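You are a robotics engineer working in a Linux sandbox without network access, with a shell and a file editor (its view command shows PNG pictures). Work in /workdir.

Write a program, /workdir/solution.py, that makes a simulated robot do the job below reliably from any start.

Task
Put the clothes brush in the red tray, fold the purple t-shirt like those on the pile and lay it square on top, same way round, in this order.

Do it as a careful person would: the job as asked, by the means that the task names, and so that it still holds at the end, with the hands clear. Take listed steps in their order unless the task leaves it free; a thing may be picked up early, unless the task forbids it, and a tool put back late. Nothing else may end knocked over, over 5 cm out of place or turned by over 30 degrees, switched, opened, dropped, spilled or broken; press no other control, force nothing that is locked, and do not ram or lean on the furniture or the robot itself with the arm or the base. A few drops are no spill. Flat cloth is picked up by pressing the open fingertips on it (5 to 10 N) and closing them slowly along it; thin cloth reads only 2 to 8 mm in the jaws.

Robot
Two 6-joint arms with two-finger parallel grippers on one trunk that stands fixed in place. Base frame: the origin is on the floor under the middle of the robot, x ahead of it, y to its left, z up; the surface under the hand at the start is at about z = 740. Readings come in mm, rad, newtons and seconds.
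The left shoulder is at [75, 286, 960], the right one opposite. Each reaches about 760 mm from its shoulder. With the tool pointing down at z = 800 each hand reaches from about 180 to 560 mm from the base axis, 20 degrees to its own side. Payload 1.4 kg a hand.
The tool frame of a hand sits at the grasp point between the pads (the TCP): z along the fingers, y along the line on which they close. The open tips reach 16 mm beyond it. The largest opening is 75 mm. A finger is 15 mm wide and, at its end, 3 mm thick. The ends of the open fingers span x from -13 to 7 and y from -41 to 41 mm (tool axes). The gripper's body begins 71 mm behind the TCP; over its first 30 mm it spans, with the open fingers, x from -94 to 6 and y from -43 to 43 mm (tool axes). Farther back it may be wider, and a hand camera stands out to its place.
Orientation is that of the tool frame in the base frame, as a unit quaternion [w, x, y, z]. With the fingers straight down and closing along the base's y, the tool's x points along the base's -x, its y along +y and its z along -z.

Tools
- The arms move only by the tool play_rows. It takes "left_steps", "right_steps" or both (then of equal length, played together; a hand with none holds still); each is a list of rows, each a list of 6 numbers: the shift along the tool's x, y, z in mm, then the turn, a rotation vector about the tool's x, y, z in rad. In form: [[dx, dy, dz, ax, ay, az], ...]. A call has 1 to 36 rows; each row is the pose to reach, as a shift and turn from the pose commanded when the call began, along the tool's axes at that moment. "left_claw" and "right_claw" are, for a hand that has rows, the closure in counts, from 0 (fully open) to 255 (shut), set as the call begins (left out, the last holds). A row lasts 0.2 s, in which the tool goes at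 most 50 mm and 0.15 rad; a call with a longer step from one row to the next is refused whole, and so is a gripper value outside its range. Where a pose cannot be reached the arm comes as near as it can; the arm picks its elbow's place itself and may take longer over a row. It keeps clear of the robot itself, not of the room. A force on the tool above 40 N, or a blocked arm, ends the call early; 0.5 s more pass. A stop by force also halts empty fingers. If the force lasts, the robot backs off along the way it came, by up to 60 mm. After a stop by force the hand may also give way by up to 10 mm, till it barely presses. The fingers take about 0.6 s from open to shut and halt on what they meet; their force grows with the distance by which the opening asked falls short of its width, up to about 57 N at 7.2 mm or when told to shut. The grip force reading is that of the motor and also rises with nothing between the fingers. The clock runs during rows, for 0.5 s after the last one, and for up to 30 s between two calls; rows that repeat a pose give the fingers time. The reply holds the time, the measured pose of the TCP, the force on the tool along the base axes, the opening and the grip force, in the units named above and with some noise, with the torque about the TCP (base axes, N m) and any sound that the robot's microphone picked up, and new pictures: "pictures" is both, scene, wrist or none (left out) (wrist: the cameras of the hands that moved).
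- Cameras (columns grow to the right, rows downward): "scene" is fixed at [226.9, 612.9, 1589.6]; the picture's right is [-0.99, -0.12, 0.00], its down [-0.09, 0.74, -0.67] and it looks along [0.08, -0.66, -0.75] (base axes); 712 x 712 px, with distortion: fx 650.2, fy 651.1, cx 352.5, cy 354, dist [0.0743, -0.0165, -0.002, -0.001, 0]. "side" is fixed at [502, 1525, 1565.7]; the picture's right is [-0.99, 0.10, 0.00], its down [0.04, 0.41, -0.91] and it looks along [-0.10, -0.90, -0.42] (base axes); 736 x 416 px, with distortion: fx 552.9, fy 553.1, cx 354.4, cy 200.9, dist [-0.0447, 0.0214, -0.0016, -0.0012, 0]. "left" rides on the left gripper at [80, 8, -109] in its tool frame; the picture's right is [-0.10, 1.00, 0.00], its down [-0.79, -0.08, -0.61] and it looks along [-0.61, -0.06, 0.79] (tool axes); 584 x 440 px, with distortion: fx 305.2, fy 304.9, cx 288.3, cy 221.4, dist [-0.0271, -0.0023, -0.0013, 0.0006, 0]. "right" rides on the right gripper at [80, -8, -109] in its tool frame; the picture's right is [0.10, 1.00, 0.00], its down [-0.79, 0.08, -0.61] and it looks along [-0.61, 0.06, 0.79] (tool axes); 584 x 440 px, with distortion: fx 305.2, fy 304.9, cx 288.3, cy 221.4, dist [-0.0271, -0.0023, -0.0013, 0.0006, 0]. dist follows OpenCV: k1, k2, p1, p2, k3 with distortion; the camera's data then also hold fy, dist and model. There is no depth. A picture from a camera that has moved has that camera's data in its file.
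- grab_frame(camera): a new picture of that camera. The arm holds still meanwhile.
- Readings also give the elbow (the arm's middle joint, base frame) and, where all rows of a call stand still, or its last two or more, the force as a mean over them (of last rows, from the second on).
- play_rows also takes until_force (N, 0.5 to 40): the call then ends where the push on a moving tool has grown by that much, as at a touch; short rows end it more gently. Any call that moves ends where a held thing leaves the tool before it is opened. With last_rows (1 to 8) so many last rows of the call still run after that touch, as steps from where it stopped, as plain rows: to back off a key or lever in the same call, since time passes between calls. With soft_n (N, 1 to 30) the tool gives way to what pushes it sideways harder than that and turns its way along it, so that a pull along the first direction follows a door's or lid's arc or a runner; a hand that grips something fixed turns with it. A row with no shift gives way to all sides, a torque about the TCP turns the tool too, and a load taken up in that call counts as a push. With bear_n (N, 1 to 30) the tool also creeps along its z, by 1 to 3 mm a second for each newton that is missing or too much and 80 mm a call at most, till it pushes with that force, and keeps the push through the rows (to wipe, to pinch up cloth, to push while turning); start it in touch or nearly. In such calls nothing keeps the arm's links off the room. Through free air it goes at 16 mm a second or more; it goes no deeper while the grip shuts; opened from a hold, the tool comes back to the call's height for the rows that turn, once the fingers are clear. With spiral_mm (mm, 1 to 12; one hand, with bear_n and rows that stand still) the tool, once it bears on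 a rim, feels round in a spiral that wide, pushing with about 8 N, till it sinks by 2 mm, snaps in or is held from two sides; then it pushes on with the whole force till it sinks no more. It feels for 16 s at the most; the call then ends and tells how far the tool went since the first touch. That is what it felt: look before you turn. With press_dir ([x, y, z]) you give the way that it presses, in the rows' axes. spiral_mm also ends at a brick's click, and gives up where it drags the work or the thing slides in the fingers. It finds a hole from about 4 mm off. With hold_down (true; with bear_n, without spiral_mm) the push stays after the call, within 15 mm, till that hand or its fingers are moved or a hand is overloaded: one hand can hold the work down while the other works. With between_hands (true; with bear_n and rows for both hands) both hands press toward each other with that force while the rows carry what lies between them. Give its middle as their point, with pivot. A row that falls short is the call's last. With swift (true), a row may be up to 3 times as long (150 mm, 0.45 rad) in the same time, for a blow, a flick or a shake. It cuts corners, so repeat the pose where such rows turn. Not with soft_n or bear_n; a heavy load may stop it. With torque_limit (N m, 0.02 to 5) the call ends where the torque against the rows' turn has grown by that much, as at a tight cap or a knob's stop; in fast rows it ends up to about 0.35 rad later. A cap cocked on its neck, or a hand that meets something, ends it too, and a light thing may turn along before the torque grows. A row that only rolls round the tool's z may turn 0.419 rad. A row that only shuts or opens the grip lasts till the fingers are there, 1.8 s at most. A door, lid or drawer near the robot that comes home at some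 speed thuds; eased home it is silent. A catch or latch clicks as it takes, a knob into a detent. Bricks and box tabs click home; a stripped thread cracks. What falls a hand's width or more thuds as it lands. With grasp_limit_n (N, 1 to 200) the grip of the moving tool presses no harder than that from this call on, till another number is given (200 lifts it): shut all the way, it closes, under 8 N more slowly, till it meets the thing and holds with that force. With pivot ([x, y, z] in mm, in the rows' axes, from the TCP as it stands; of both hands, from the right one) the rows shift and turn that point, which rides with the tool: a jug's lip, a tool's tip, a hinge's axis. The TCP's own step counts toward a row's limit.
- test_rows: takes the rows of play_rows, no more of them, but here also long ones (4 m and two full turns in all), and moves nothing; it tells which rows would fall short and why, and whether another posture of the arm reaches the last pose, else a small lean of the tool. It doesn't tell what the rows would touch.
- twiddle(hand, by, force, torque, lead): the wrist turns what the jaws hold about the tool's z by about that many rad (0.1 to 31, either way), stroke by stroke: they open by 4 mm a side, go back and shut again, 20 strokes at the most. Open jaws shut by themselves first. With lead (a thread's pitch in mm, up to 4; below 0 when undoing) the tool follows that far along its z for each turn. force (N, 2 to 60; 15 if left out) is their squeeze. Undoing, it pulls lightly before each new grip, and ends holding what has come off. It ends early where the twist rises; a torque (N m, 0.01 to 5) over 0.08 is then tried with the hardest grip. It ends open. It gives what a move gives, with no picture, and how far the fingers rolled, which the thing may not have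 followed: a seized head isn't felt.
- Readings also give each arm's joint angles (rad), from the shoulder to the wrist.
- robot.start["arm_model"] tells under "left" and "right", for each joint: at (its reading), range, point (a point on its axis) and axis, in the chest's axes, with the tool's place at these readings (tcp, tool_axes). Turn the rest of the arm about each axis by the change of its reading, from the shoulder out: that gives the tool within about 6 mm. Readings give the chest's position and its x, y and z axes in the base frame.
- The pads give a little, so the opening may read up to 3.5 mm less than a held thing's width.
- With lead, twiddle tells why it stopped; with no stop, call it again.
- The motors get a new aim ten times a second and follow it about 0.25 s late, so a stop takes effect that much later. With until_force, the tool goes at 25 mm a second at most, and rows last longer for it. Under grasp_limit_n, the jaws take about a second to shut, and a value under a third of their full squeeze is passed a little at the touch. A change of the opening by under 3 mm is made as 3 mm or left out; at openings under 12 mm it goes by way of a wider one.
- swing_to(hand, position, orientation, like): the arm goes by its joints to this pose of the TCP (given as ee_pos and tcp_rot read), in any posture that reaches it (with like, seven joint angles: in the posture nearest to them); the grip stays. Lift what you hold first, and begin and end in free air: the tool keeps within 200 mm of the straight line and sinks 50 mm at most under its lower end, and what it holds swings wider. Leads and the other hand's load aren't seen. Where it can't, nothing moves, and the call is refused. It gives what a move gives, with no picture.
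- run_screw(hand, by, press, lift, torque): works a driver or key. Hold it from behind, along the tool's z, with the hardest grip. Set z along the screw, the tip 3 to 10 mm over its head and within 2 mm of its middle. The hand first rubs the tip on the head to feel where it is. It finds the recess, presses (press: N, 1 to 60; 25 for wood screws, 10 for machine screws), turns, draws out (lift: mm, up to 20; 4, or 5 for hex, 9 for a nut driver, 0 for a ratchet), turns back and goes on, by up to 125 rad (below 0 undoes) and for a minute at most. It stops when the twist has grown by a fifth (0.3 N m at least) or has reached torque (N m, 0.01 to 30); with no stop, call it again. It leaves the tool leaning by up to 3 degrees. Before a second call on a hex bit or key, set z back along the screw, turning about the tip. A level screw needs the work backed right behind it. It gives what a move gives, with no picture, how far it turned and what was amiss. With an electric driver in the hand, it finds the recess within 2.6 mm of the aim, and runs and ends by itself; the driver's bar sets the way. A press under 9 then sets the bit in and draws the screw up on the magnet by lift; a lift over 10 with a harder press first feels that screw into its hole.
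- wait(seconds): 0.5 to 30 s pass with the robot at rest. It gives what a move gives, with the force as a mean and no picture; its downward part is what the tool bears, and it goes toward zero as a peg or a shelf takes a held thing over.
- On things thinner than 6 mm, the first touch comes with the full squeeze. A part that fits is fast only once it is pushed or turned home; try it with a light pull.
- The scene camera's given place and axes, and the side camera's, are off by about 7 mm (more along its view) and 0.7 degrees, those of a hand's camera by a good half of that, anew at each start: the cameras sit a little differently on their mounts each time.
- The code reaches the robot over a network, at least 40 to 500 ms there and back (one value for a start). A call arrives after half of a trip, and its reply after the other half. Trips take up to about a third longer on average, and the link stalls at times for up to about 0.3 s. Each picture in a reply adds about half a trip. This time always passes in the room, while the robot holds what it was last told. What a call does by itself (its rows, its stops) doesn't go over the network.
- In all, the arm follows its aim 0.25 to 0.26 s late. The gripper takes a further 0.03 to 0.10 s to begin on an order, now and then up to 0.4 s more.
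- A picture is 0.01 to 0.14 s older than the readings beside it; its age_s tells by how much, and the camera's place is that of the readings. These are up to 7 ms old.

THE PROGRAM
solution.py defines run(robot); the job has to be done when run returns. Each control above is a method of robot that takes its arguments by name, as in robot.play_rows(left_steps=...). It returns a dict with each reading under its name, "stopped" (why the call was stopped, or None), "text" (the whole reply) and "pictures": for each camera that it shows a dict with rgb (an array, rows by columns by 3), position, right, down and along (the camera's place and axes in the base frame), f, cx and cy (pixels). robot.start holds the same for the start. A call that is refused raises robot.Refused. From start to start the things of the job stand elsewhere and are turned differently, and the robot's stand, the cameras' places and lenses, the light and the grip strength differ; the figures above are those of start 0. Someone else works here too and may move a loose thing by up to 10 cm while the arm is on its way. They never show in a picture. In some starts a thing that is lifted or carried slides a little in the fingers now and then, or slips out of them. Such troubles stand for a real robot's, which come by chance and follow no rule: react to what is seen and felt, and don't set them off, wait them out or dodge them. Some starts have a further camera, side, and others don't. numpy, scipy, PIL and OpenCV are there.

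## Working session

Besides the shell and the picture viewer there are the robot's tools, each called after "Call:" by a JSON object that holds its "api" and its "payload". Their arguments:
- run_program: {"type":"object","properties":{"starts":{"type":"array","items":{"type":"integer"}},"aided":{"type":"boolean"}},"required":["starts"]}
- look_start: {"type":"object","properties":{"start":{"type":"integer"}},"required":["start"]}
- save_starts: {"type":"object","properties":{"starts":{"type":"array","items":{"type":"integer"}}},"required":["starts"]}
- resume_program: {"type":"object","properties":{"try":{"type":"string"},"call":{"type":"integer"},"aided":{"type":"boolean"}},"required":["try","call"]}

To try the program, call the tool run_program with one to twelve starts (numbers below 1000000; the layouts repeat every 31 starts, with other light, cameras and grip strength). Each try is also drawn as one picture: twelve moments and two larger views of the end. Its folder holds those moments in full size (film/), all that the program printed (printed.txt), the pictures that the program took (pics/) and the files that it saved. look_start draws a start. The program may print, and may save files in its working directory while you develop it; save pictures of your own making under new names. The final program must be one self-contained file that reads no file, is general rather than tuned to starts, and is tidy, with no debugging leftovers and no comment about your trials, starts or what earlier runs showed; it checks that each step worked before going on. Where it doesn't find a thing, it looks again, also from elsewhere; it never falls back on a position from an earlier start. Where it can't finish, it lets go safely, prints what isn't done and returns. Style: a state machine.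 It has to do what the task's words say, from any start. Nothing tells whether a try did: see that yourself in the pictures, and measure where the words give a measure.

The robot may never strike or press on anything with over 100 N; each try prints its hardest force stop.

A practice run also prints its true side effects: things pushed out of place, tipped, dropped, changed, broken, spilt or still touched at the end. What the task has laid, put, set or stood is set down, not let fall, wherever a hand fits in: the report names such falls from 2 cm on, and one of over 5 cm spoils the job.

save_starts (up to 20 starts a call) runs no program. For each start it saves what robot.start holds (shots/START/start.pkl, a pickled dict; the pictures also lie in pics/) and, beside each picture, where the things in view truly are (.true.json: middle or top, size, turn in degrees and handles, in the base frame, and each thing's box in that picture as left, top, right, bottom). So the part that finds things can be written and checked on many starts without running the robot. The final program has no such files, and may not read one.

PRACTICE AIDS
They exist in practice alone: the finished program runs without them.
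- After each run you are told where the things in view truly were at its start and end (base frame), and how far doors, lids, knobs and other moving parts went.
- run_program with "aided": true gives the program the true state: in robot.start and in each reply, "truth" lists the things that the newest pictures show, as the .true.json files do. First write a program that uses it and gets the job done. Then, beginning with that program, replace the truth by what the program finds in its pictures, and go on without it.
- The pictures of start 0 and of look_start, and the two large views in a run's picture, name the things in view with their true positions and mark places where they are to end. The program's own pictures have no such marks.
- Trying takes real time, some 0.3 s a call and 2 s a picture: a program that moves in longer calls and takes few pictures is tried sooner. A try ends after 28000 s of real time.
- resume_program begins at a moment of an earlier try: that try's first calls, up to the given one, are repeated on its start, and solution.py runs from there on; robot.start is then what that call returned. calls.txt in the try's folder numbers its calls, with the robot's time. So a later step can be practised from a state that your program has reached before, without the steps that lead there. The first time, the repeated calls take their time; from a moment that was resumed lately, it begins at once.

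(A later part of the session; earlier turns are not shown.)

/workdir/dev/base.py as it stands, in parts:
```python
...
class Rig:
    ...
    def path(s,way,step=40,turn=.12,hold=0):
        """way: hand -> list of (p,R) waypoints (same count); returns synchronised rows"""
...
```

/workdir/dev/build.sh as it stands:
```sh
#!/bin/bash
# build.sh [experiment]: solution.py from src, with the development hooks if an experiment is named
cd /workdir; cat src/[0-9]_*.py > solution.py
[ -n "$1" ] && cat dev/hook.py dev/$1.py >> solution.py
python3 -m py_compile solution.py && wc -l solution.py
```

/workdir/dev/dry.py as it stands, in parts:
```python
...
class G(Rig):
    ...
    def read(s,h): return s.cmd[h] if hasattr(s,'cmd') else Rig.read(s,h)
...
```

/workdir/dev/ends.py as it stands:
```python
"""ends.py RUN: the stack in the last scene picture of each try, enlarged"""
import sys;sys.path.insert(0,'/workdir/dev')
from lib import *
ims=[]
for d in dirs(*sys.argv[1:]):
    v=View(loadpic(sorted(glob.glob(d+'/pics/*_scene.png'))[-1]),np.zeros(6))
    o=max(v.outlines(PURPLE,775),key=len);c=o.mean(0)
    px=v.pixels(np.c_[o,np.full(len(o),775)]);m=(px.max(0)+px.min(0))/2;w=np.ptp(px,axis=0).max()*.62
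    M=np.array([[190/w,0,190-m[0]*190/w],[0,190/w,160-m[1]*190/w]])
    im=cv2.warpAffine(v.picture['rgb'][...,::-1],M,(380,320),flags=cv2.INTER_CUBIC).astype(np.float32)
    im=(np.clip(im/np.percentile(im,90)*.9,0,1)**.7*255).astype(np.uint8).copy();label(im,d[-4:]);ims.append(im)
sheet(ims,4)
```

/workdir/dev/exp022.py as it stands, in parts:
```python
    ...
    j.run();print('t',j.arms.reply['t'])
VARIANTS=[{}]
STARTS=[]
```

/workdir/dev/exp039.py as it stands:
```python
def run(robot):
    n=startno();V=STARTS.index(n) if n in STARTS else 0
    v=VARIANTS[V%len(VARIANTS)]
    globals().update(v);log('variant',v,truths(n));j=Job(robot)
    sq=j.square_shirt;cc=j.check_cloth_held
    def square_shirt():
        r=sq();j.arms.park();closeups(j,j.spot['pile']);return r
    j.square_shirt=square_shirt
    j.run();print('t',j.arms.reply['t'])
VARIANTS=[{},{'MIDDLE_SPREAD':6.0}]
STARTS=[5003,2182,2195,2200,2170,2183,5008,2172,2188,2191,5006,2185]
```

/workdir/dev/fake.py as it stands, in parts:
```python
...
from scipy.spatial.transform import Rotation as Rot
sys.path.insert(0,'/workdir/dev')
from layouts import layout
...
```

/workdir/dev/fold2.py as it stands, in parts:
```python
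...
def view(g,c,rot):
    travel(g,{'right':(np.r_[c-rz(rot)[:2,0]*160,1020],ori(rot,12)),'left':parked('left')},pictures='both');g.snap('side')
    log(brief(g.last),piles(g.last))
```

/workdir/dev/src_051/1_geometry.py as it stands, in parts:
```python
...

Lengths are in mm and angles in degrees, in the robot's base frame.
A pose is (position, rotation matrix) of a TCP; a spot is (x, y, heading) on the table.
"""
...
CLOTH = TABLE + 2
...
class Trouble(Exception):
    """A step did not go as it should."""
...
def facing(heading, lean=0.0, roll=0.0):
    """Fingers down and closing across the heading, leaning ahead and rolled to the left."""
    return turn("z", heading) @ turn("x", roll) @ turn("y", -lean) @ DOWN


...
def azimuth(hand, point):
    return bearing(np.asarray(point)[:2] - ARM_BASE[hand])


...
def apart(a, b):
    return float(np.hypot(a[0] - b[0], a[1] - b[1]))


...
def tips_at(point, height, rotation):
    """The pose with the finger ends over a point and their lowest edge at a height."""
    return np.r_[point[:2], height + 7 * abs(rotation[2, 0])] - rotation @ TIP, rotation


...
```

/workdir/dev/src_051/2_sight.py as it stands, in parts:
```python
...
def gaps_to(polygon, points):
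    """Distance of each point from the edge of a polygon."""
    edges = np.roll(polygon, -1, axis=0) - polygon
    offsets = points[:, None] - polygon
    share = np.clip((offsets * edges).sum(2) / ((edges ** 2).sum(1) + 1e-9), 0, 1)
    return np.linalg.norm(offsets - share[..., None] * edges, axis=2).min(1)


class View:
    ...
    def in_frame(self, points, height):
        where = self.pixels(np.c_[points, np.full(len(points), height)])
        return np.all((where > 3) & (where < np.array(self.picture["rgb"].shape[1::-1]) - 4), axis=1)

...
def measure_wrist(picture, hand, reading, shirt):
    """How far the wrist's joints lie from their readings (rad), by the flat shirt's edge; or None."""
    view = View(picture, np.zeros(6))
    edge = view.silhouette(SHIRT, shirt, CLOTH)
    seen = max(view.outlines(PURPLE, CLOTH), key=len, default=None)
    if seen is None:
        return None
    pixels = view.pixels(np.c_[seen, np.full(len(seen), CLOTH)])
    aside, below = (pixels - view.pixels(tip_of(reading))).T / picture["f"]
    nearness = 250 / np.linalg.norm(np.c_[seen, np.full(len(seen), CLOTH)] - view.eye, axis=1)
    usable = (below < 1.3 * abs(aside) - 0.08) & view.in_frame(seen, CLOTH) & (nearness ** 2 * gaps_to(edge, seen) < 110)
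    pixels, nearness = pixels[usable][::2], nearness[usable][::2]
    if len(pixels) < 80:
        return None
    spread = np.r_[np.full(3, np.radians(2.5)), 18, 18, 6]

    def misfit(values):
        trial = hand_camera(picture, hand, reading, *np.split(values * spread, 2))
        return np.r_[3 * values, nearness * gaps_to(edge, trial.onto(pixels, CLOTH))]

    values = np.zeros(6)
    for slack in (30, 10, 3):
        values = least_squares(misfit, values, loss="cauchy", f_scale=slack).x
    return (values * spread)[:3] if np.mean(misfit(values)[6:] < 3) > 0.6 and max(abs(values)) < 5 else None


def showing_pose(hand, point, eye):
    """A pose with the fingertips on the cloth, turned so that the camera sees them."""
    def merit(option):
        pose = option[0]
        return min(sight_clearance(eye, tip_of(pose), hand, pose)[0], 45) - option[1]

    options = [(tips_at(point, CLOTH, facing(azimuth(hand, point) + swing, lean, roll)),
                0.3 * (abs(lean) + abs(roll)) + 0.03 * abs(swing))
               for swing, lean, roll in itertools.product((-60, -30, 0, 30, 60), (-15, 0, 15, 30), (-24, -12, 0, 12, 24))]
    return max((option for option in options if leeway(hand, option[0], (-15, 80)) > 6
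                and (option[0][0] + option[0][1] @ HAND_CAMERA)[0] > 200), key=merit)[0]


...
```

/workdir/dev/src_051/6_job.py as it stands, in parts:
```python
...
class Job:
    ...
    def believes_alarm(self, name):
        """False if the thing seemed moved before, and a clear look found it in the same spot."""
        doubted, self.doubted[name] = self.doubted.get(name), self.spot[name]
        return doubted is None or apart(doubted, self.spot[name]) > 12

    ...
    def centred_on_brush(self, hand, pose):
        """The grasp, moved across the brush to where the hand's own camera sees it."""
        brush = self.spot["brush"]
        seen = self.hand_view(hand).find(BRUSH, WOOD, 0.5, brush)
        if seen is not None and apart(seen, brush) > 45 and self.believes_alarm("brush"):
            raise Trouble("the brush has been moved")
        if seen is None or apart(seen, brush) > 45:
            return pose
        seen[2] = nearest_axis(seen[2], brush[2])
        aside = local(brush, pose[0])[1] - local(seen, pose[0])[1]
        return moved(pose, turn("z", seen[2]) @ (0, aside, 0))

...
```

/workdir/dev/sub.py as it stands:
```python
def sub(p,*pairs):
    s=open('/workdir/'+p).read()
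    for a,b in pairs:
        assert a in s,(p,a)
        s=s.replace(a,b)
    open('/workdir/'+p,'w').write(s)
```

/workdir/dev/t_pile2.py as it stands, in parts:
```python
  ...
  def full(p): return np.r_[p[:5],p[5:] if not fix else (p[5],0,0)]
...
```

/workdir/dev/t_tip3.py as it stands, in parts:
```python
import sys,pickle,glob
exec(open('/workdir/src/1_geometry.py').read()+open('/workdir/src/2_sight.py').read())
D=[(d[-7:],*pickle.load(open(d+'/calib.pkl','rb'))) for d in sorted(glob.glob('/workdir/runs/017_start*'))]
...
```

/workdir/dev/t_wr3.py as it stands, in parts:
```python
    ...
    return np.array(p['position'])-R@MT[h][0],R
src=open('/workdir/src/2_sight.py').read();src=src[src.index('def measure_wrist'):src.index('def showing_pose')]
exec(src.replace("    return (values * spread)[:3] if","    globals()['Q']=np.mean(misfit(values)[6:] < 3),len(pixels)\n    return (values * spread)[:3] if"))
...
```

View /workdir/view/a.png

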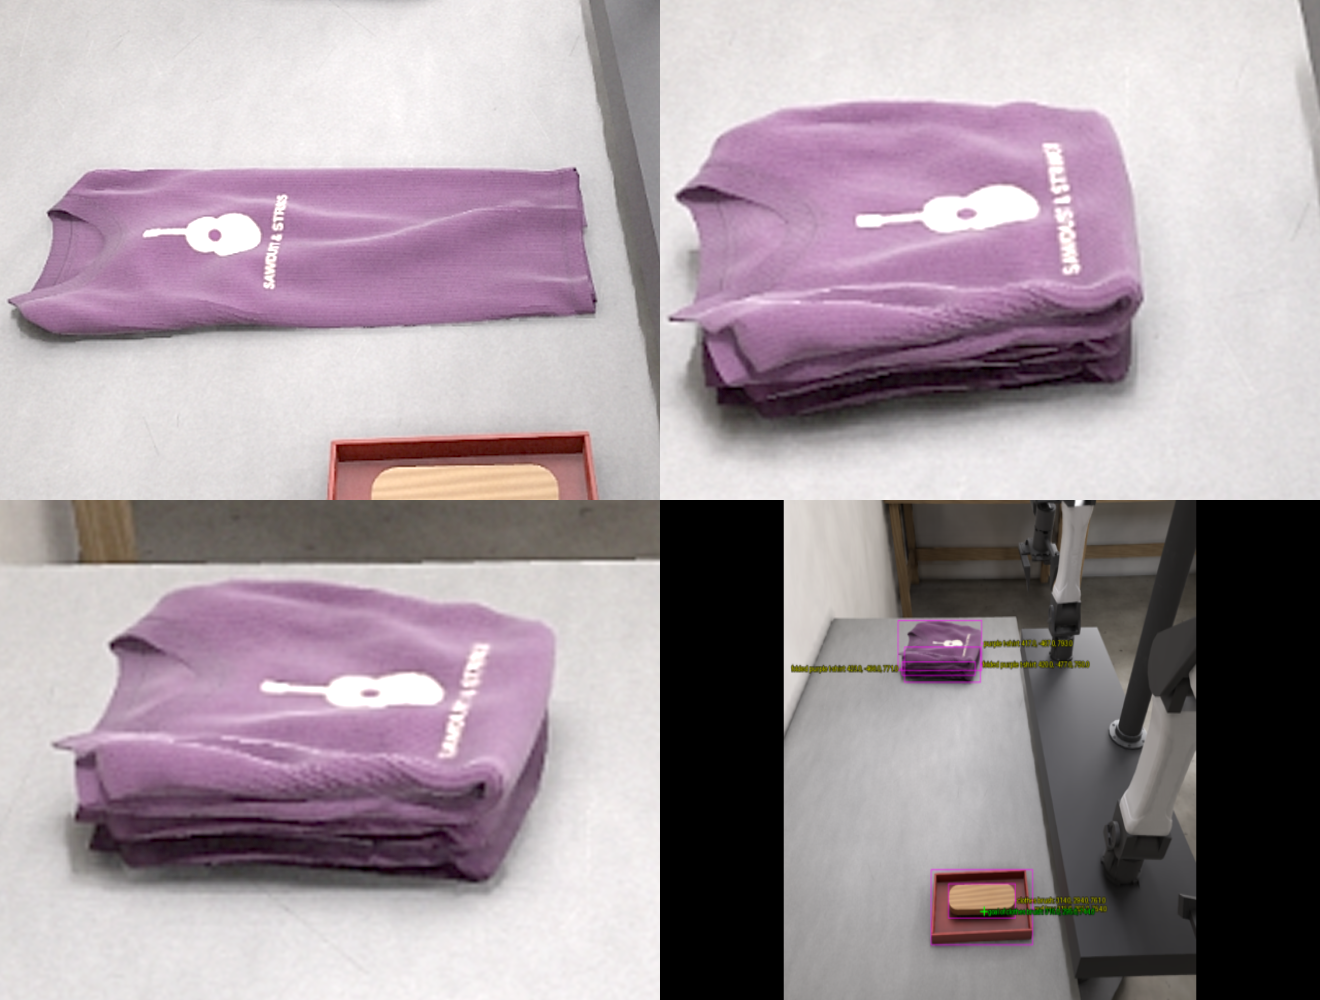

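```bash
cd /workdir; sed -n '417p;441p' solution.py; cat > /tmp/e3.py <<'E'
import sys;sys.path.insert(0,'/workdir/dev')
from sub import sub
sub('src/2_sight.py',
('''    nearness = 250 / np.linalg.norm(np.c_[seen, np.full(len(seen), CLOTH)] - view.eye, axis=1)
    usable = (below < 1.3 * abs(aside) - 0.08) & view.in_frame(seen, CLOTH) & (nearness ** 2 * gaps_to(edge, seen) < 110)
''','''    nearness = 250 / np.linalg.norm(np.c_[seen, np.full(len(seen), CLOTH)] - view.eye, axis=1)
    beside_fingers = below < 1.3 * abs(aside) - 0.08
    usable = beside_fingers & view.in_frame(seen, CLOTH) & (nearness ** 2 * gaps_to(edge, seen) < 110)
'''),
('''    options = [(tips_at(point, CLOTH, facing(azimuth(hand, point) + swing, lean, roll)),
                0.3 * (abs(lean) + abs(roll)) + 0.03 * abs(swing))
               for swing, lean, roll in itertools.product((-60, -30, 0, 30, 60), (-15, 0, 15, 30), (-24, -12, 0, 12, 24))]
''','''    angles = itertools.product(range(-60, 61, 30), range(-15, 31, 15), range(-24, 25, 12))
    options = [(tips_at(point, CLOTH, facing(azimuth(hand, point) + swing, lean, roll)),
                0.3 * (abs(lean) + abs(roll)) + 0.03 * abs(swing)) for swing, lean, roll in angles]
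'''))
sub('src/6_job.py',
('''        if seen is not None and apart(seen, brush) > 45 and self.believes_alarm("brush"):
            raise Trouble("the brush has been moved")
        if seen is None or apart(seen, brush) > 45:
            return pose
''','''        if seen is None:
            return pose
        if apart(seen, brush) > 45:
            if self.believes_alarm("brush"):
                raise Trouble("the brush has been moved")
            return pose
'''))
sub('src/1_geometry.py',
('''Lengths are in mm and angles in degrees, in the robot's base frame.
''','''The right hand passes the brush to the left one, which sets it in the tray. Both hands fold
the shirt's sides under, lift the strip by its middle and lay it double on the pile. A pile
that only one hand reaches is slid nearer for that, and slid back afterwards.

Lengths are in mm and angles in degrees, in the robot's base frame.
'''))
E
python3 /tmp/e3.py; dev/build.sh exp039; timeout 550 python3 dev/fake.py 2>&1 | grep -v "^t \|Done\.$"; dev/build.sh; awk 'length>120' solution.py; grep -n "open(\|pickle\|import " solution.py; cp solution.py dev/clean_052.py; rm -rf dev/src_052; cp -r src dev/src_052
```

```text
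    usable = (below < 1.3 * abs(aside) - 0.08) & view.in_frame(seen, CLOTH) & (nearness ** 2 * gaps_to(edge, seen) < 110)
               for swing, lean, roll in itertools.product((-60, -30, 0, 30, 60), (-15, 0, 15, 30), (-24, -12, 0, 12, 24))]
1434 solution.py
      pass_brush right not clear [ 576. -342.  815.] pile [ 452. -374.   14.]
1327 solution.py
10:import itertools
11:import re
12:from collections import Counter
14:import cv2
15:import numpy as np
16:from scipy.optimize import least_squares
17:from scipy.spatial import cKDTree
18:from scipy.spatial.transform import Rotation
```

Call:
{"api": "run_program", "payload": {"starts": [5024,5025,5026,5027,5028,5029,5030,5031,5032,5033,5034,5035]}}

```text
start 5024: the program ran to its end; ended at 277 s after 127 calls; force stops 0; side effects: none; picture: runs/052_start5024/film.png
truly, at the start (base frame, mm): clothes brush middle [612.0, -432.0, 757.0], turned -29.0 degrees; red tray top [315.0, 295.0, 744.0], turned -90.0 degrees; purple t-shirt middle [444.0, -40.0, 742.0], its own corners (two of the hem, then the upper outer ends) [[184.0, 142.0, 742.0], [184.0, -222.0, 743.0], [571.0, -315.0, 743.0], [571.0, 234.0, 743.0]], the middle of its top edge [668.0, -40.0, 742.0], 100% lying open; folded purple t-shirt middle [348.0, -462.0, 771.0], turned -90.0 degrees; folded purple t-shirt middle [345.0, -459.0, 750.0], turned -92.0 degrees; red tray middle [315.0, 295.0, 754.0], turned -90.0 degrees
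truly, at the end (base frame, mm): clothes brush middle [314.0, 293.0, 761.0], turned -90.0 degrees; red tray top [315.0, 295.0, 744.0], turned -90.0 degrees; purple t-shirt middle [329.0, -446.0, 794.0], its own corners (two of the hem, then the upper outer ends) [[436.0, -407.0, 792.0], [436.0, -456.0, 789.0], [405.0, -403.0, 802.0], [389.0, -497.0, 796.0]], the middle of its top edge [450.0, -454.0, 784.0], 26% lying open; folded purple t-shirt middle [342.0, -449.0, 771.0], turned -92.0 degrees; folded purple t-shirt middle [340.0, -455.0, 750.0], turned -93.0 degrees; red tray middle [315.0, 295.0, 754.0], turned -90.0 degrees
pass_brush: the brush has been moved
Done.

start 5025: the program ran to its end; ended at 256 s after 122 calls; force stops 0; side effects: none; picture: runs/052_start5025/film.png
truly, at the start (base frame, mm): clothes brush middle [574.0, -418.0, 757.0], turned 133.0 degrees; red tray top [315.0, 295.0, 744.0], turned -90.0 degrees; purple t-shirt middle [444.0, -40.0, 742.0], its own corners (two of the hem, then the upper outer ends) [[184.0, 142.0, 742.0], [184.0, -222.0, 743.0], [571.0, -315.0, 743.0], [571.0, 234.0, 743.0]], the middle of its top edge [668.0, -40.0, 742.0], 100% lying open; red tray middle [315.0, 295.0, 754.0], turned -90.0 degrees; folded purple t-shirt middle [342.0, -473.0, 771.0], turned -92.0 degrees; folded purple t-shirt middle [339.0, -471.0, 750.0], turned -94.0 degrees
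truly, at the end (base frame, mm): clothes brush middle [316.0, 294.0, 761.0], turned 91.0 degrees; red tray top [315.0, 295.0, 744.0], turned -90.0 degrees; purple t-shirt middle [334.0, -467.0, 794.0], its own corners (two of the hem, then the upper outer ends) [[458.0, -405.0, 788.0], [436.0, -513.0, 786.0], [400.0, -426.0, 802.0], [396.0, -507.0, 795.0]], the middle of its top edge [452.0, -486.0, 783.0], 27% lying open; folded purple t-shirt middle [342.0, -461.0, 771.0], turned -95.0 degrees; folded purple t-shirt middle [337.0, -471.0, 750.0], turned -96.0 degrees; red tray middle [315.0, 295.0, 754.0], turned -90.0 degrees
Done.

start 5026: the program ran to its end; ended at 254 s after 122 calls; force stops 0; side effects: none; picture: runs/052_start5026/film.png
truly, at the start (base frame, mm): clothes brush middle [733.0, -397.0, 757.0], turned 52.0 degrees; red tray top [315.0, 295.0, 744.0], turned -90.0 degrees; purple t-shirt middle [444.0, -40.0, 742.0], its own corners (two of the hem, then the upper outer ends) [[184.0, 142.0, 742.0], [184.0, -222.0, 743.0], [571.0, -315.0, 743.0], [571.0, 234.0, 743.0]], the middle of its top edge [668.0, -40.0, 742.0], 100% lying open; folded purple t-shirt middle [336.0, -460.0, 771.0], turned -90.0 degrees; folded purple t-shirt middle [333.0, -457.0, 750.0], turned -93.0 degrees; red tray middle [315.0, 295.0, 754.0], turned -90.0 degrees
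truly, at the end (base frame, mm): clothes brush middle [317.0, 295.0, 761.0], turned 90.0 degrees; red tray top [315.0, 295.0, 744.0], turned -90.0 degrees; purple t-shirt middle [329.0, -463.0, 792.0], its own corners (two of the hem, then the upper outer ends) [[444.0, -435.0, 786.0], [421.0, -487.0, 798.0], [407.0, -440.0, 795.0], [402.0, -489.0, 791.0]], the middle of its top edge [447.0, -481.0, 784.0], 27% lying open; folded purple t-shirt middle [336.0, -452.0, 771.0], turned -93.0 degrees; folded purple t-shirt middle [332.0, -459.0, 750.0], turned -93.0 degrees; red tray middle [315.0, 295.0, 754.0], turned -90.0 degrees
Done.

start 5027: the program ran to its end; ended at 242 s after 120 calls; force stops 0; side effects: none; picture: runs/052_start5027/film.png
truly, at the start (base frame, mm): clothes brush middle [711.0, -270.0, 757.0], turned -105.0 degrees; red tray top [315.0, 445.0, 744.0], turned -90.0 degrees; purple t-shirt middle [444.0, 110.0, 742.0], its own corners (two of the hem, then the upper outer ends) [[184.0, 292.0, 742.0], [184.0, -72.0, 743.0], [571.0, -165.0, 743.0], [571.0, 384.0, 743.0]], the middle of its top edge [668.0, 110.0, 742.0], 100% lying open; folded purple t-shirt middle [394.0, -299.0, 771.0], turned -80.0 degrees; folded purple t-shirt middle [394.0, -289.0, 750.0], turned -83.0 degrees; red tray middle [315.0, 445.0, 754.0], turned -90.0 degrees
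truly, at the end (base frame, mm): clothes brush middle [320.0, 447.0, 761.0], turned -89.0 degrees; red tray top [315.0, 445.0, 744.0], turned -90.0 degrees; purple t-shirt middle [383.0, -285.0, 795.0], its own corners (two of the hem, then the upper outer ends) [[494.0, -208.0, 789.0], [480.0, -308.0, 786.0], [447.0, -220.0, 801.0], [434.0, -343.0, 795.0]], the middle of its top edge [507.0, -259.0, 784.0], 25% lying open; red tray middle [315.0, 445.0, 754.0], turned -90.0 degrees
Done.

start 5028: the program ran to its end; ended at 233 s after 122 calls; force stops 0; side effects: none; picture: runs/052_start5028/film.png
truly, at the start (base frame, mm): clothes brush middle [733.0, -392.0, 757.0], turned -43.0 degrees; red tray top [315.0, 295.0, 744.0], turned -90.0 degrees; purple t-shirt middle [444.0, -40.0, 742.0], its own corners (two of the hem, then the upper outer ends) [[184.0, 142.0, 742.0], [184.0, -222.0, 743.0], [571.0, -315.0, 743.0], [571.0, 234.0, 743.0]], the middle of its top edge [668.0, -40.0, 742.0], 100% lying open; folded purple t-shirt middle [350.0, -420.0, 771.0], turned -99.0 degrees; folded purple t-shirt middle [348.0, -424.0, 750.0], turned -102.0 degrees; red tray middle [315.0, 295.0, 754.0], turned -90.0 degrees
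truly, at the end (base frame, mm): clothes brush middle [318.0, 297.0, 761.0], turned -90.0 degrees; red tray top [315.0, 295.0, 744.0], turned -90.0 degrees; purple t-shirt middle [349.0, -402.0, 793.0], its own corners (two of the hem, then the upper outer ends) [[463.0, -383.0, 786.0], [438.0, -422.0, 804.0], [424.0, -363.0, 799.0], [414.0, -455.0, 791.0]], the middle of its top edge [463.0, -426.0, 784.0], 27% lying open; folded purple t-shirt middle [361.0, -408.0, 771.0], turned -100.0 degrees; folded purple t-shirt middle [357.0, -419.0, 750.0], turned -102.0 degrees; red tray middle [315.0, 295.0, 754.0], turned -90.0 degrees
Done.

start 5029: the program ran to its end; ended at 374 s after 190 calls; force stops 0; side effects: none; picture: runs/052_start5029/film.png
truly, at the start (base frame, mm): clothes brush middle [715.0, -314.0, 757.0], turned 26.0 degrees; red tray top [315.0, 395.0, 744.0], turned -90.0 degrees; purple t-shirt middle [444.0, 60.0, 742.0], its own corners (two of the hem, then the upper outer ends) [[184.0, 242.0, 742.0], [184.0, -122.0, 743.0], [571.0, -215.0, 743.0], [571.0, 334.0, 743.0]], the middle of its top edge [668.0, 60.0, 742.0], 100% lying open; folded purple t-shirt middle [359.0, -349.0, 771.0], turned -88.0 degrees; folded purple t-shirt middle [357.0, -344.0, 750.0], turned -90.0 degrees; red tray middle [315.0, 395.0, 754.0], turned -90.0 degrees
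truly, at the end (base frame, mm): clothes brush middle [350.0, 428.0, 764.0], turned 90.0 degrees; red tray top [317.0, 403.0, 744.0], turned -91.0 degrees; purple t-shirt middle [347.0, -327.0, 794.0], its own corners (two of the hem, then the upper outer ends) [[409.0, -252.0, 783.0], [434.0, -374.0, 789.0], [419.0, -361.0, 794.0], [410.0, -273.0, 785.0]], the middle of its top edge [500.0, -340.0, 791.0], 33% lying open; red tray middle [317.0, 403.0, 754.0], turned -91.0 degrees; folded purple t-shirt middle [372.0, -333.0, 771.0], turned -91.0 degrees; folded purple t-shirt middle [369.0, -333.0, 750.0], turned -91.0 degrees
fold_side: the cloth was not pinched up
fold_side: the cloth was not pinched up
Done.

start 5030: the program ran to its end; ended at 302 s after 135 calls; force stops 0; side effects: none; picture: runs/052_start5030/film.png
truly, at the start (base frame, mm): clothes brush middle [720.0, -383.0, 757.0], turned -91.0 degrees; red tray top [365.0, 395.0, 744.0], turned -90.0 degrees; purple t-shirt middle [494.0, 60.0, 742.0], its own corners (two of the hem, then the upper outer ends) [[234.0, 242.0, 742.0], [234.0, -122.0, 743.0], [621.0, -215.0, 743.0], [621.0, 334.0, 743.0]], the middle of its top edge [718.0, 60.0, 742.0], 100% lying open; red tray middle [365.0, 395.0, 754.0], turned -90.0 degrees; folded purple t-shirt middle [452.0, -374.0, 771.0], turned -76.0 degrees; folded purple t-shirt middle [451.0, -364.0, 750.0], turned -78.0 degrees
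truly, at the end (base frame, mm): clothes brush middle [365.0, 394.0, 761.0], turned -90.0 degrees; red tray top [365.0, 395.0, 744.0], turned -90.0 degrees; purple t-shirt middle [443.0, -371.0, 794.0], its own corners (two of the hem, then the upper outer ends) [[540.0, -312.0, 791.0], [538.0, -359.0, 800.0], [497.0, -318.0, 790.0], [510.0, -417.0, 797.0]], the middle of its top edge [558.0, -354.0, 788.0], 26% lying open; red tray middle [365.0, 395.0, 754.0], turned -90.0 degrees; folded purple t-shirt middle [448.0, -359.0, 771.0], turned -76.0 degrees; folded purple t-shirt middle [451.0, -357.0, 750.0], turned -77.0 degrees
Done.

start 5031: the program ran to its end; ended at 270 s after 122 calls; force stops 0; side effects: none; picture: runs/052_start5031/film.png
truly, at the start (base frame, mm): clothes brush middle [736.0, -230.0, 757.0], turned 73.0 degrees; red tray top [315.0, 445.0, 744.0], turned -90.0 degrees; purple t-shirt middle [444.0, 110.0, 742.0], its own corners (two of the hem, then the upper outer ends) [[184.0, 292.0, 742.0], [184.0, -72.0, 743.0], [571.0, -165.0, 743.0], [571.0, 384.0, 743.0]], the middle of its top edge [668.0, 110.0, 742.0], 100% lying open; red tray middle [315.0, 445.0, 754.0], turned -90.0 degrees; folded purple t-shirt middle [341.0, -323.0, 771.0], turned -80.0 degrees; folded purple t-shirt middle [340.0, -313.0, 750.0], turned -82.0 degrees
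truly, at the end (base frame, mm): clothes brush middle [314.0, 440.0, 761.0], turned 91.0 degrees; red tray top [315.0, 445.0, 744.0], turned -90.0 degrees; purple t-shirt middle [341.0, -302.0, 794.0], its own corners (two of the hem, then the upper outer ends) [[435.0, -270.0, 795.0], [452.0, -299.0, 787.0], [404.0, -246.0, 793.0], [403.0, -352.0, 795.0]], the middle of its top edge [462.0, -278.0, 788.0], 25% lying open; red tray middle [315.0, 445.0, 754.0], turned -90.0 degrees; folded purple t-shirt middle [345.0, -304.0, 771.0], turned -81.0 degrees; folded purple t-shirt middle [346.0, -302.0, 750.0], turned -83.0 degrees
Done.

start 5032: the program ran to its end; ended at 268 s after 123 calls; force stops 0; side effects: none; picture: runs/052_start5032/film.png
truly, at the start (base frame, mm): clothes brush middle [643.0, -463.0, 757.0], turned -122.0 degrees; red tray top [315.0, 345.0, 744.0], turned -90.0 degrees; purple t-shirt middle [444.0, 10.0, 742.0], its own corners (two of the hem, then the upper outer ends) [[184.0, 192.0, 742.0], [184.0, -172.0, 743.0], [571.0, -265.0, 743.0], [571.0, 284.0, 743.0]], the middle of its top edge [668.0, 10.0, 742.0], 100% lying open; folded purple t-shirt middle [325.0, -393.0, 771.0], turned -90.0 degrees; folded purple t-shirt middle [322.0, -390.0, 750.0], turned -92.0 degrees; red tray middle [315.0, 345.0, 754.0], turned -90.0 degrees
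truly, at the end (base frame, mm): clothes brush middle [319.0, 348.0, 761.0], turned -90.0 degrees; red tray top [315.0, 345.0, 744.0], turned -90.0 degrees; purple t-shirt middle [327.0, -368.0, 794.0], its own corners (two of the hem, then the upper outer ends) [[442.0, -340.0, 787.0], [437.0, -401.0, 786.0], [383.0, -303.0, 799.0], [390.0, -408.0, 791.0]], the middle of its top edge [446.0, -386.0, 785.0], 26% lying open; folded purple t-shirt middle [339.0, -373.0, 771.0], turned -94.0 degrees; folded purple t-shirt middle [334.0, -381.0, 750.0], turned -95.0 degrees; red tray middle [315.0, 345.0, 754.0], turned -90.0 degrees
Done.

start 5033: the program ran to its end; ended at 245 s after 131 calls; force stops 0; side effects: none; picture: runs/052_start5033/film.png
truly, at the start (base frame, mm): clothes brush middle [647.0, -310.0, 757.0], turned -99.0 degrees; red tray top [365.0, 395.0, 744.0], turned -90.0 degrees; purple t-shirt middle [494.0, 60.0, 742.0], its own corners (two of the hem, then the upper outer ends) [[234.0, 242.0, 742.0], [234.0, -122.0, 743.0], [621.0, -215.0, 743.0], [621.0, 334.0, 743.0]], the middle of its top edge [718.0, 60.0, 742.0], 100% lying open; folded purple t-shirt middle [389.0, -374.0, 771.0], turned -93.0 degrees; folded purple t-shirt middle [386.0, -373.0, 750.0], turned -96.0 degrees; red tray middle [365.0, 395.0, 754.0], turned -90.0 degrees
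truly, at the end (base frame, mm): clothes brush middle [366.0, 391.0, 761.0], turned -90.0 degrees; red tray top [365.0, 395.0, 744.0], turned -90.0 degrees; purple t-shirt middle [384.0, -363.0, 794.0], its own corners (two of the hem, then the upper outer ends) [[492.0, -315.0, 786.0], [496.0, -392.0, 786.0], [440.0, -314.0, 791.0], [431.0, -423.0, 799.0]], the middle of its top edge [508.0, -375.0, 782.0], 25% lying open; red tray middle [365.0, 395.0, 754.0], turned -90.0 degrees; folded purple t-shirt middle [390.0, -361.0, 771.0], turned -94.0 degrees; folded purple t-shirt middle [388.0, -369.0, 750.0], turned -97.0 degrees
Done.

start 5034: the program ran to its end; ended at 268 s after 123 calls; force stops 0; side effects: none; picture: runs/052_start5034/film.png
truly, at the start (base frame, mm): clothes brush middle [601.0, -399.0, 757.0], turned 115.0 degrees; red tray top [315.0, 295.0, 744.0], turned -90.0 degrees; purple t-shirt middle [444.0, -40.0, 742.0], its own corners (two of the hem, then the upper outer ends) [[184.0, 142.0, 742.0], [184.0, -222.0, 743.0], [571.0, -315.0, 743.0], [571.0, 234.0, 743.0]], the middle of its top edge [668.0, -40.0, 742.0], 100% lying open; red tray middle [315.0, 295.0, 754.0], turned -90.0 degrees; folded purple t-shirt middle [360.0, -474.0, 771.0], turned -73.0 degrees; folded purple t-shirt middle [358.0, -465.0, 750.0], turned -75.0 degrees
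truly, at the end (base frame, mm): clothes brush middle [317.0, 291.0, 761.0], turned 90.0 degrees; red tray top [315.0, 295.0, 744.0], turned -90.0 degrees; purple t-shirt middle [354.0, -467.0, 792.0], its own corners (two of the hem, then the upper outer ends) [[454.0, -368.0, 788.0], [477.0, -484.0, 792.0], [401.0, -406.0, 800.0], [421.0, -479.0, 787.0]], the middle of its top edge [472.0, -453.0, 787.0], 27% lying open; folded purple t-shirt middle [358.0, -460.0, 771.0], turned -76.0 degrees; folded purple t-shirt middle [359.0, -459.0, 750.0], turned -76.0 degrees; red tray middle [315.0, 295.0, 754.0], turned -90.0 degrees
Done.

start 5035: the program ran to its end; ended at 302 s after 121 calls; force stops 0; side effects: none; picture: runs/052_start5035/film.png
truly, at the start (base frame, mm): clothes brush middle [619.0, -464.0, 757.0], turned 71.0 degrees; red tray top [315.0, 295.0, 744.0], turned -90.0 degrees; purple t-shirt middle [444.0, -40.0, 742.0], its own corners (two of the hem, then the upper outer ends) [[184.0, 142.0, 742.0], [184.0, -222.0, 743.0], [571.0, -315.0, 743.0], [571.0, 234.0, 743.0]], the middle of its top edge [668.0, -40.0, 742.0], 100% lying open; folded purple t-shirt middle [355.0, -415.0, 771.0], turned -99.0 degrees; folded purple t-shirt middle [353.0, -419.0, 750.0], turned -102.0 degrees; red tray middle [315.0, 295.0, 754.0], turned -90.0 degrees
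truly, at the end (base frame, mm): clothes brush middle [315.0, 299.0, 761.0], turned 89.0 degrees; red tray top [315.0, 295.0, 744.0], turned -90.0 degrees; purple t-shirt middle [340.0, -399.0, 794.0], its own corners (two of the hem, then the upper outer ends) [[429.0, -373.0, 785.0], [409.0, -465.0, 786.0], [422.0, -344.0, 795.0], [412.0, -451.0, 787.0]], the middle of its top edge [478.0, -418.0, 778.0], 28% lying open; red tray middle [315.0, 295.0, 754.0], turned -90.0 degrees
Done.
```

```bash
cd /workdir; python3 dev/ends.py 052; sed -n '60,135p' runs/052_start5029/calls.txt | cut -c1-120; ls runs/052_start5029/pics/*scene.png | xargs -n1 basename | tr '\n' ' '
```

```text
60 105.5 s play_rows
61 106.5 s play_rows
62 108.2 s play_rows
63 111.1 s play_rows
64 111.3 s grab_frame
65 112.0 s grab_frame
66 118.1 s play_rows
67 118.3 s grab_frame
68 119.9 s play_rows
69 122.2 s play_rows
70 123.5 s play_rows
71 125.0 s play_rows
72 126.1 s play_rows
73 127.8 s play_rows
74 130.1 s play_rows
75 135.8 s play_rows
76 137.6 s play_rows
77 138.7 s play_rows
78 140.4 s play_rows
79 146.1 s play_rows
80 147.2 s play_rows
81 148.9 s play_rows
82 150.0 s play_rows
83 151.1 s play_rows
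84 152.4 s play_rows
85 154.3 s play_rows
86 160.1 s play_rows
87 160.3 s grab_frame
88 166.5 s play_rows
89 166.7 s grab_frame
90 168.6 s play_rows
91 171.0 s play_rows
92 172.1 s play_rows
93 173.7 s play_rows
94 175.2 s play_rows
95 176.9 s play_rows
96 179.2 s play_rows
97 180.3 s play_rows
98 182.0 s play_rows
99 183.1 s play_rows
100 184.8 s play_rows
101 187.1 s play_rows
102 188.2 s play_rows
103 190.1 s play_rows
104 191.2 s play_rows
105 192.3 s play_rows
106 193.4 s play_rows
107 195.3 s play_rows
108 201.1 s play_rows
109 201.3 s grab_frame
110 207.3 s play_rows
111 207.4 s grab_frame
112 209.1 s play_rows
113 211.6 s play_rows
114 214.6 s play_rows
115 217.8 s play_rows
116 219.1 s play_rows
117 221.6 s play_rows
118 225.3 s play_rows
119 225.5 s grab_frame
120 231.0 s play_rows
121 231.2 s grab_frame
122 232.9 s play_rows
123 235.2 s play_rows
124 236.3 s play_rows
125 237.8 s play_rows
126 238.9 s play_rows
127 240.6 s play_rows
128 242.7 s play_rows
129 243.8 s play_rows
130 245.5 s play_rows
131 246.6 s play_rows
132 248.5 s play_rows
133 250.6 s play_rows
134 253.7 s play_rows
135 257.0 s play_rows
000_scene.png 002_scene.png 010_scene.png 016_scene.png 022_scene.png 026_scene.png 036_scene.png 042_scene.png 047_scene.png 050_scene.png 063_scene.png 066_scene.png 073_scene.png 079_scene.png 080_scene.png 083_scene.png 107_scene.png 109_scene.png 132_scene.png 134_scene.png 143_scene.png 145_scene.png 165_scene.png 167_scene.png 175_scene.png 177_scene.png 208_scene.png 210_scene.png 218_scene.png 219_scene.png 
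```

View /workdir/view/a.png

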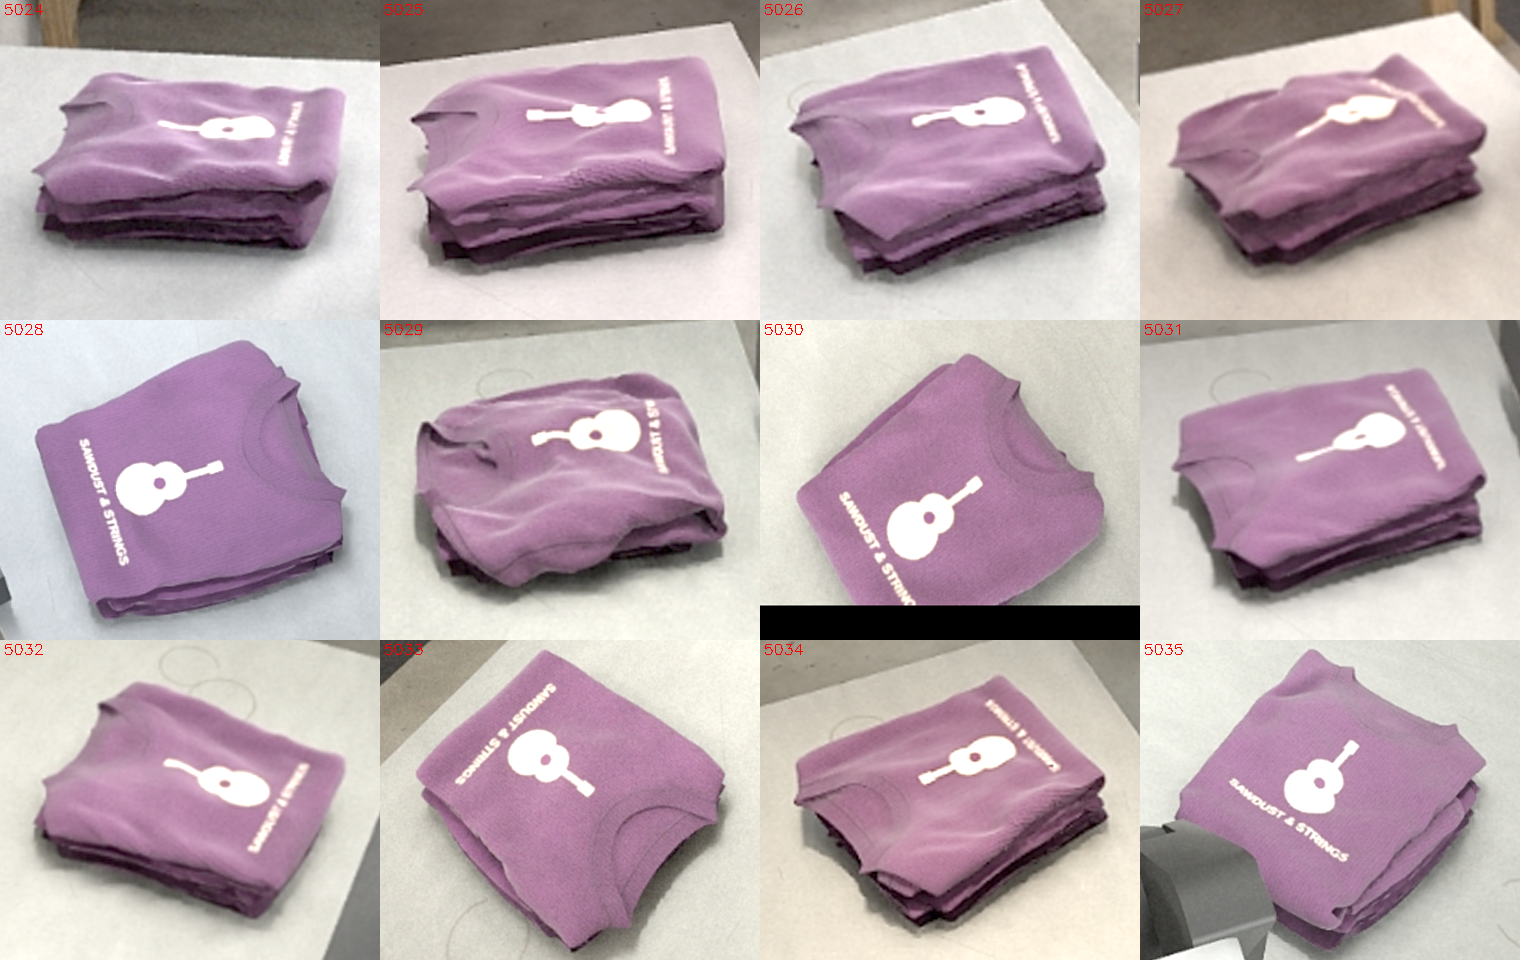

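View /workdir/runs/052_start5029/film.png

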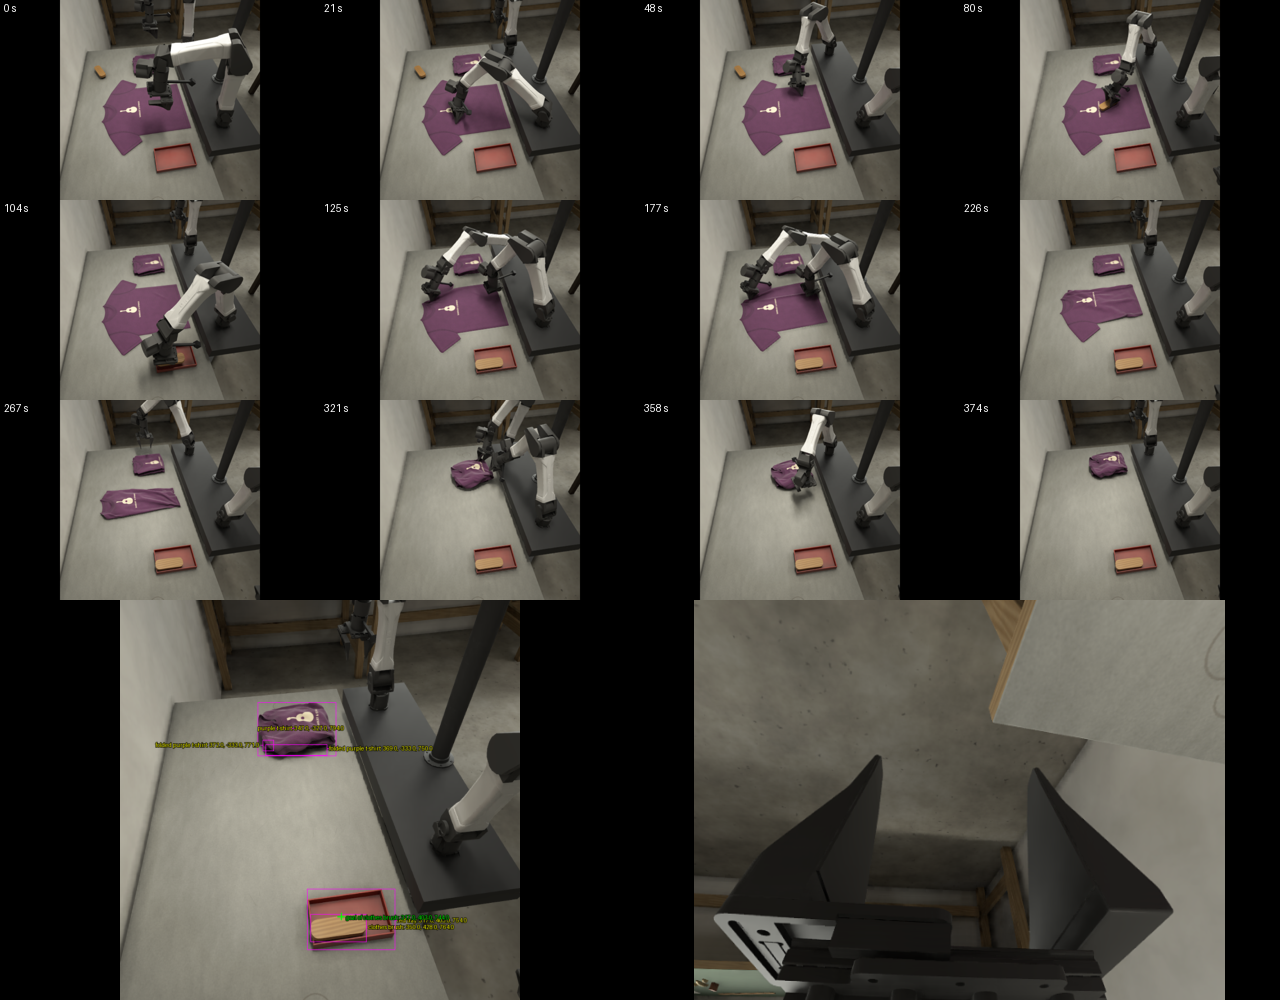

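```bash
cd /workdir; python3 - <<'E'
s=open('/workdir/dev/exp039.py').read()
s=s[:s.index('VARIANTS=[')]+'''VARIANTS=[{}]
STARTS=[]
'''
open('/workdir/dev/exp039.py','w').write(s)
E
dev/build.sh exp039
```

```text
1434 solution.py
```

Call:
{"api": "run_program", "payload": {"starts": [5029,5035], "aided": true}}

```text
start 5029: the program ran to its end; ended at 554 s after 296 calls; force stops 1, the hardest at 40 N; side effects: none; picture: runs/053_start5029/film.png
truly, at the start (base frame, mm): clothes brush middle [715.0, -314.0, 757.0], turned 26.0 degrees; red tray top [315.0, 395.0, 744.0], turned -90.0 degrees; purple t-shirt middle [444.0, 60.0, 742.0], its own corners (two of the hem, then the upper outer ends) [[184.0, 242.0, 742.0], [184.0, -122.0, 743.0], [571.0, -215.0, 743.0], [571.0, 334.0, 743.0]], the middle of its top edge [668.0, 60.0, 742.0], 100% lying open; folded purple t-shirt middle [359.0, -349.0, 771.0], turned -88.0 degrees; folded purple t-shirt middle [357.0, -344.0, 750.0], turned -90.0 degrees; red tray middle [315.0, 395.0, 754.0], turned -90.0 degrees
truly, at the end (base frame, mm): clothes brush middle [348.0, 424.0, 764.0], turned 90.0 degrees; red tray top [316.0, 395.0, 744.0], turned -90.0 degrees; purple t-shirt middle [349.0, -353.0, 799.0], its own corners (two of the hem, then the upper outer ends) [[416.0, -278.0, 790.0], [429.0, -367.0, 786.0], [414.0, -410.0, 786.0], [412.0, -335.0, 798.0]], the middle of its top edge [488.0, -352.0, 803.0], 28% lying open; folded purple t-shirt middle [365.0, -336.0, 771.0], turned -88.0 degrees; red tray middle [316.0, 395.0, 754.0], turned -90.0 degrees; folded purple t-shirt middle [363.0, -335.0, 750.0], turned -90.0 degrees
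fold_side: the move was stopped: stopped in row 5 (left hand): the force on the tool passed its limit at 40 N (the readings are from after the stop); the commanded pose is now the measured one
fold_side: the cloth was not pinched up
fold_side: the cloth was not pinched up
fold_side: the cloth was not pinched up
fold_side: the cloth was not pinched up
fold_side: the cloth was not pinched up
fold_side: the cloth was not pinched up
Done.
t 552.7

start 5035: the program ran to its end; ended at 317 s after 127 calls; force stops 0; side effects: none; picture: runs/053_start5035/film.png
truly, at the start (base frame, mm): clothes brush middle [619.0, -464.0, 757.0], turned 71.0 degrees; red tray top [315.0, 295.0, 744.0], turned -90.0 degrees; purple t-shirt middle [444.0, -40.0, 742.0], its own corners (two of the hem, then the upper outer ends) [[184.0, 142.0, 742.0], [184.0, -222.0, 743.0], [571.0, -315.0, 743.0], [571.0, 234.0, 743.0]], the middle of its top edge [668.0, -40.0, 742.0], 100% lying open; folded purple t-shirt middle [355.0, -415.0, 771.0], turned -99.0 degrees; folded purple t-shirt middle [353.0, -419.0, 750.0], turned -102.0 degrees; red tray middle [315.0, 295.0, 754.0], turned -90.0 degrees
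truly, at the end (base frame, mm): clothes brush middle [319.0, 298.0, 761.0], turned 90.0 degrees; red tray top [315.0, 295.0, 744.0], turned -90.0 degrees; purple t-shirt middle [339.0, -402.0, 794.0], its own corners (two of the hem, then the upper outer ends) [[436.0, -365.0, 784.0], [402.0, -436.0, 789.0], [439.0, -397.0, 788.0], [383.0, -447.0, 794.0]], the middle of its top edge [477.0, -419.0, 781.0], 29% lying open; red tray middle [315.0, 295.0, 754.0], turned -90.0 degrees
Done.
t 315.3
```

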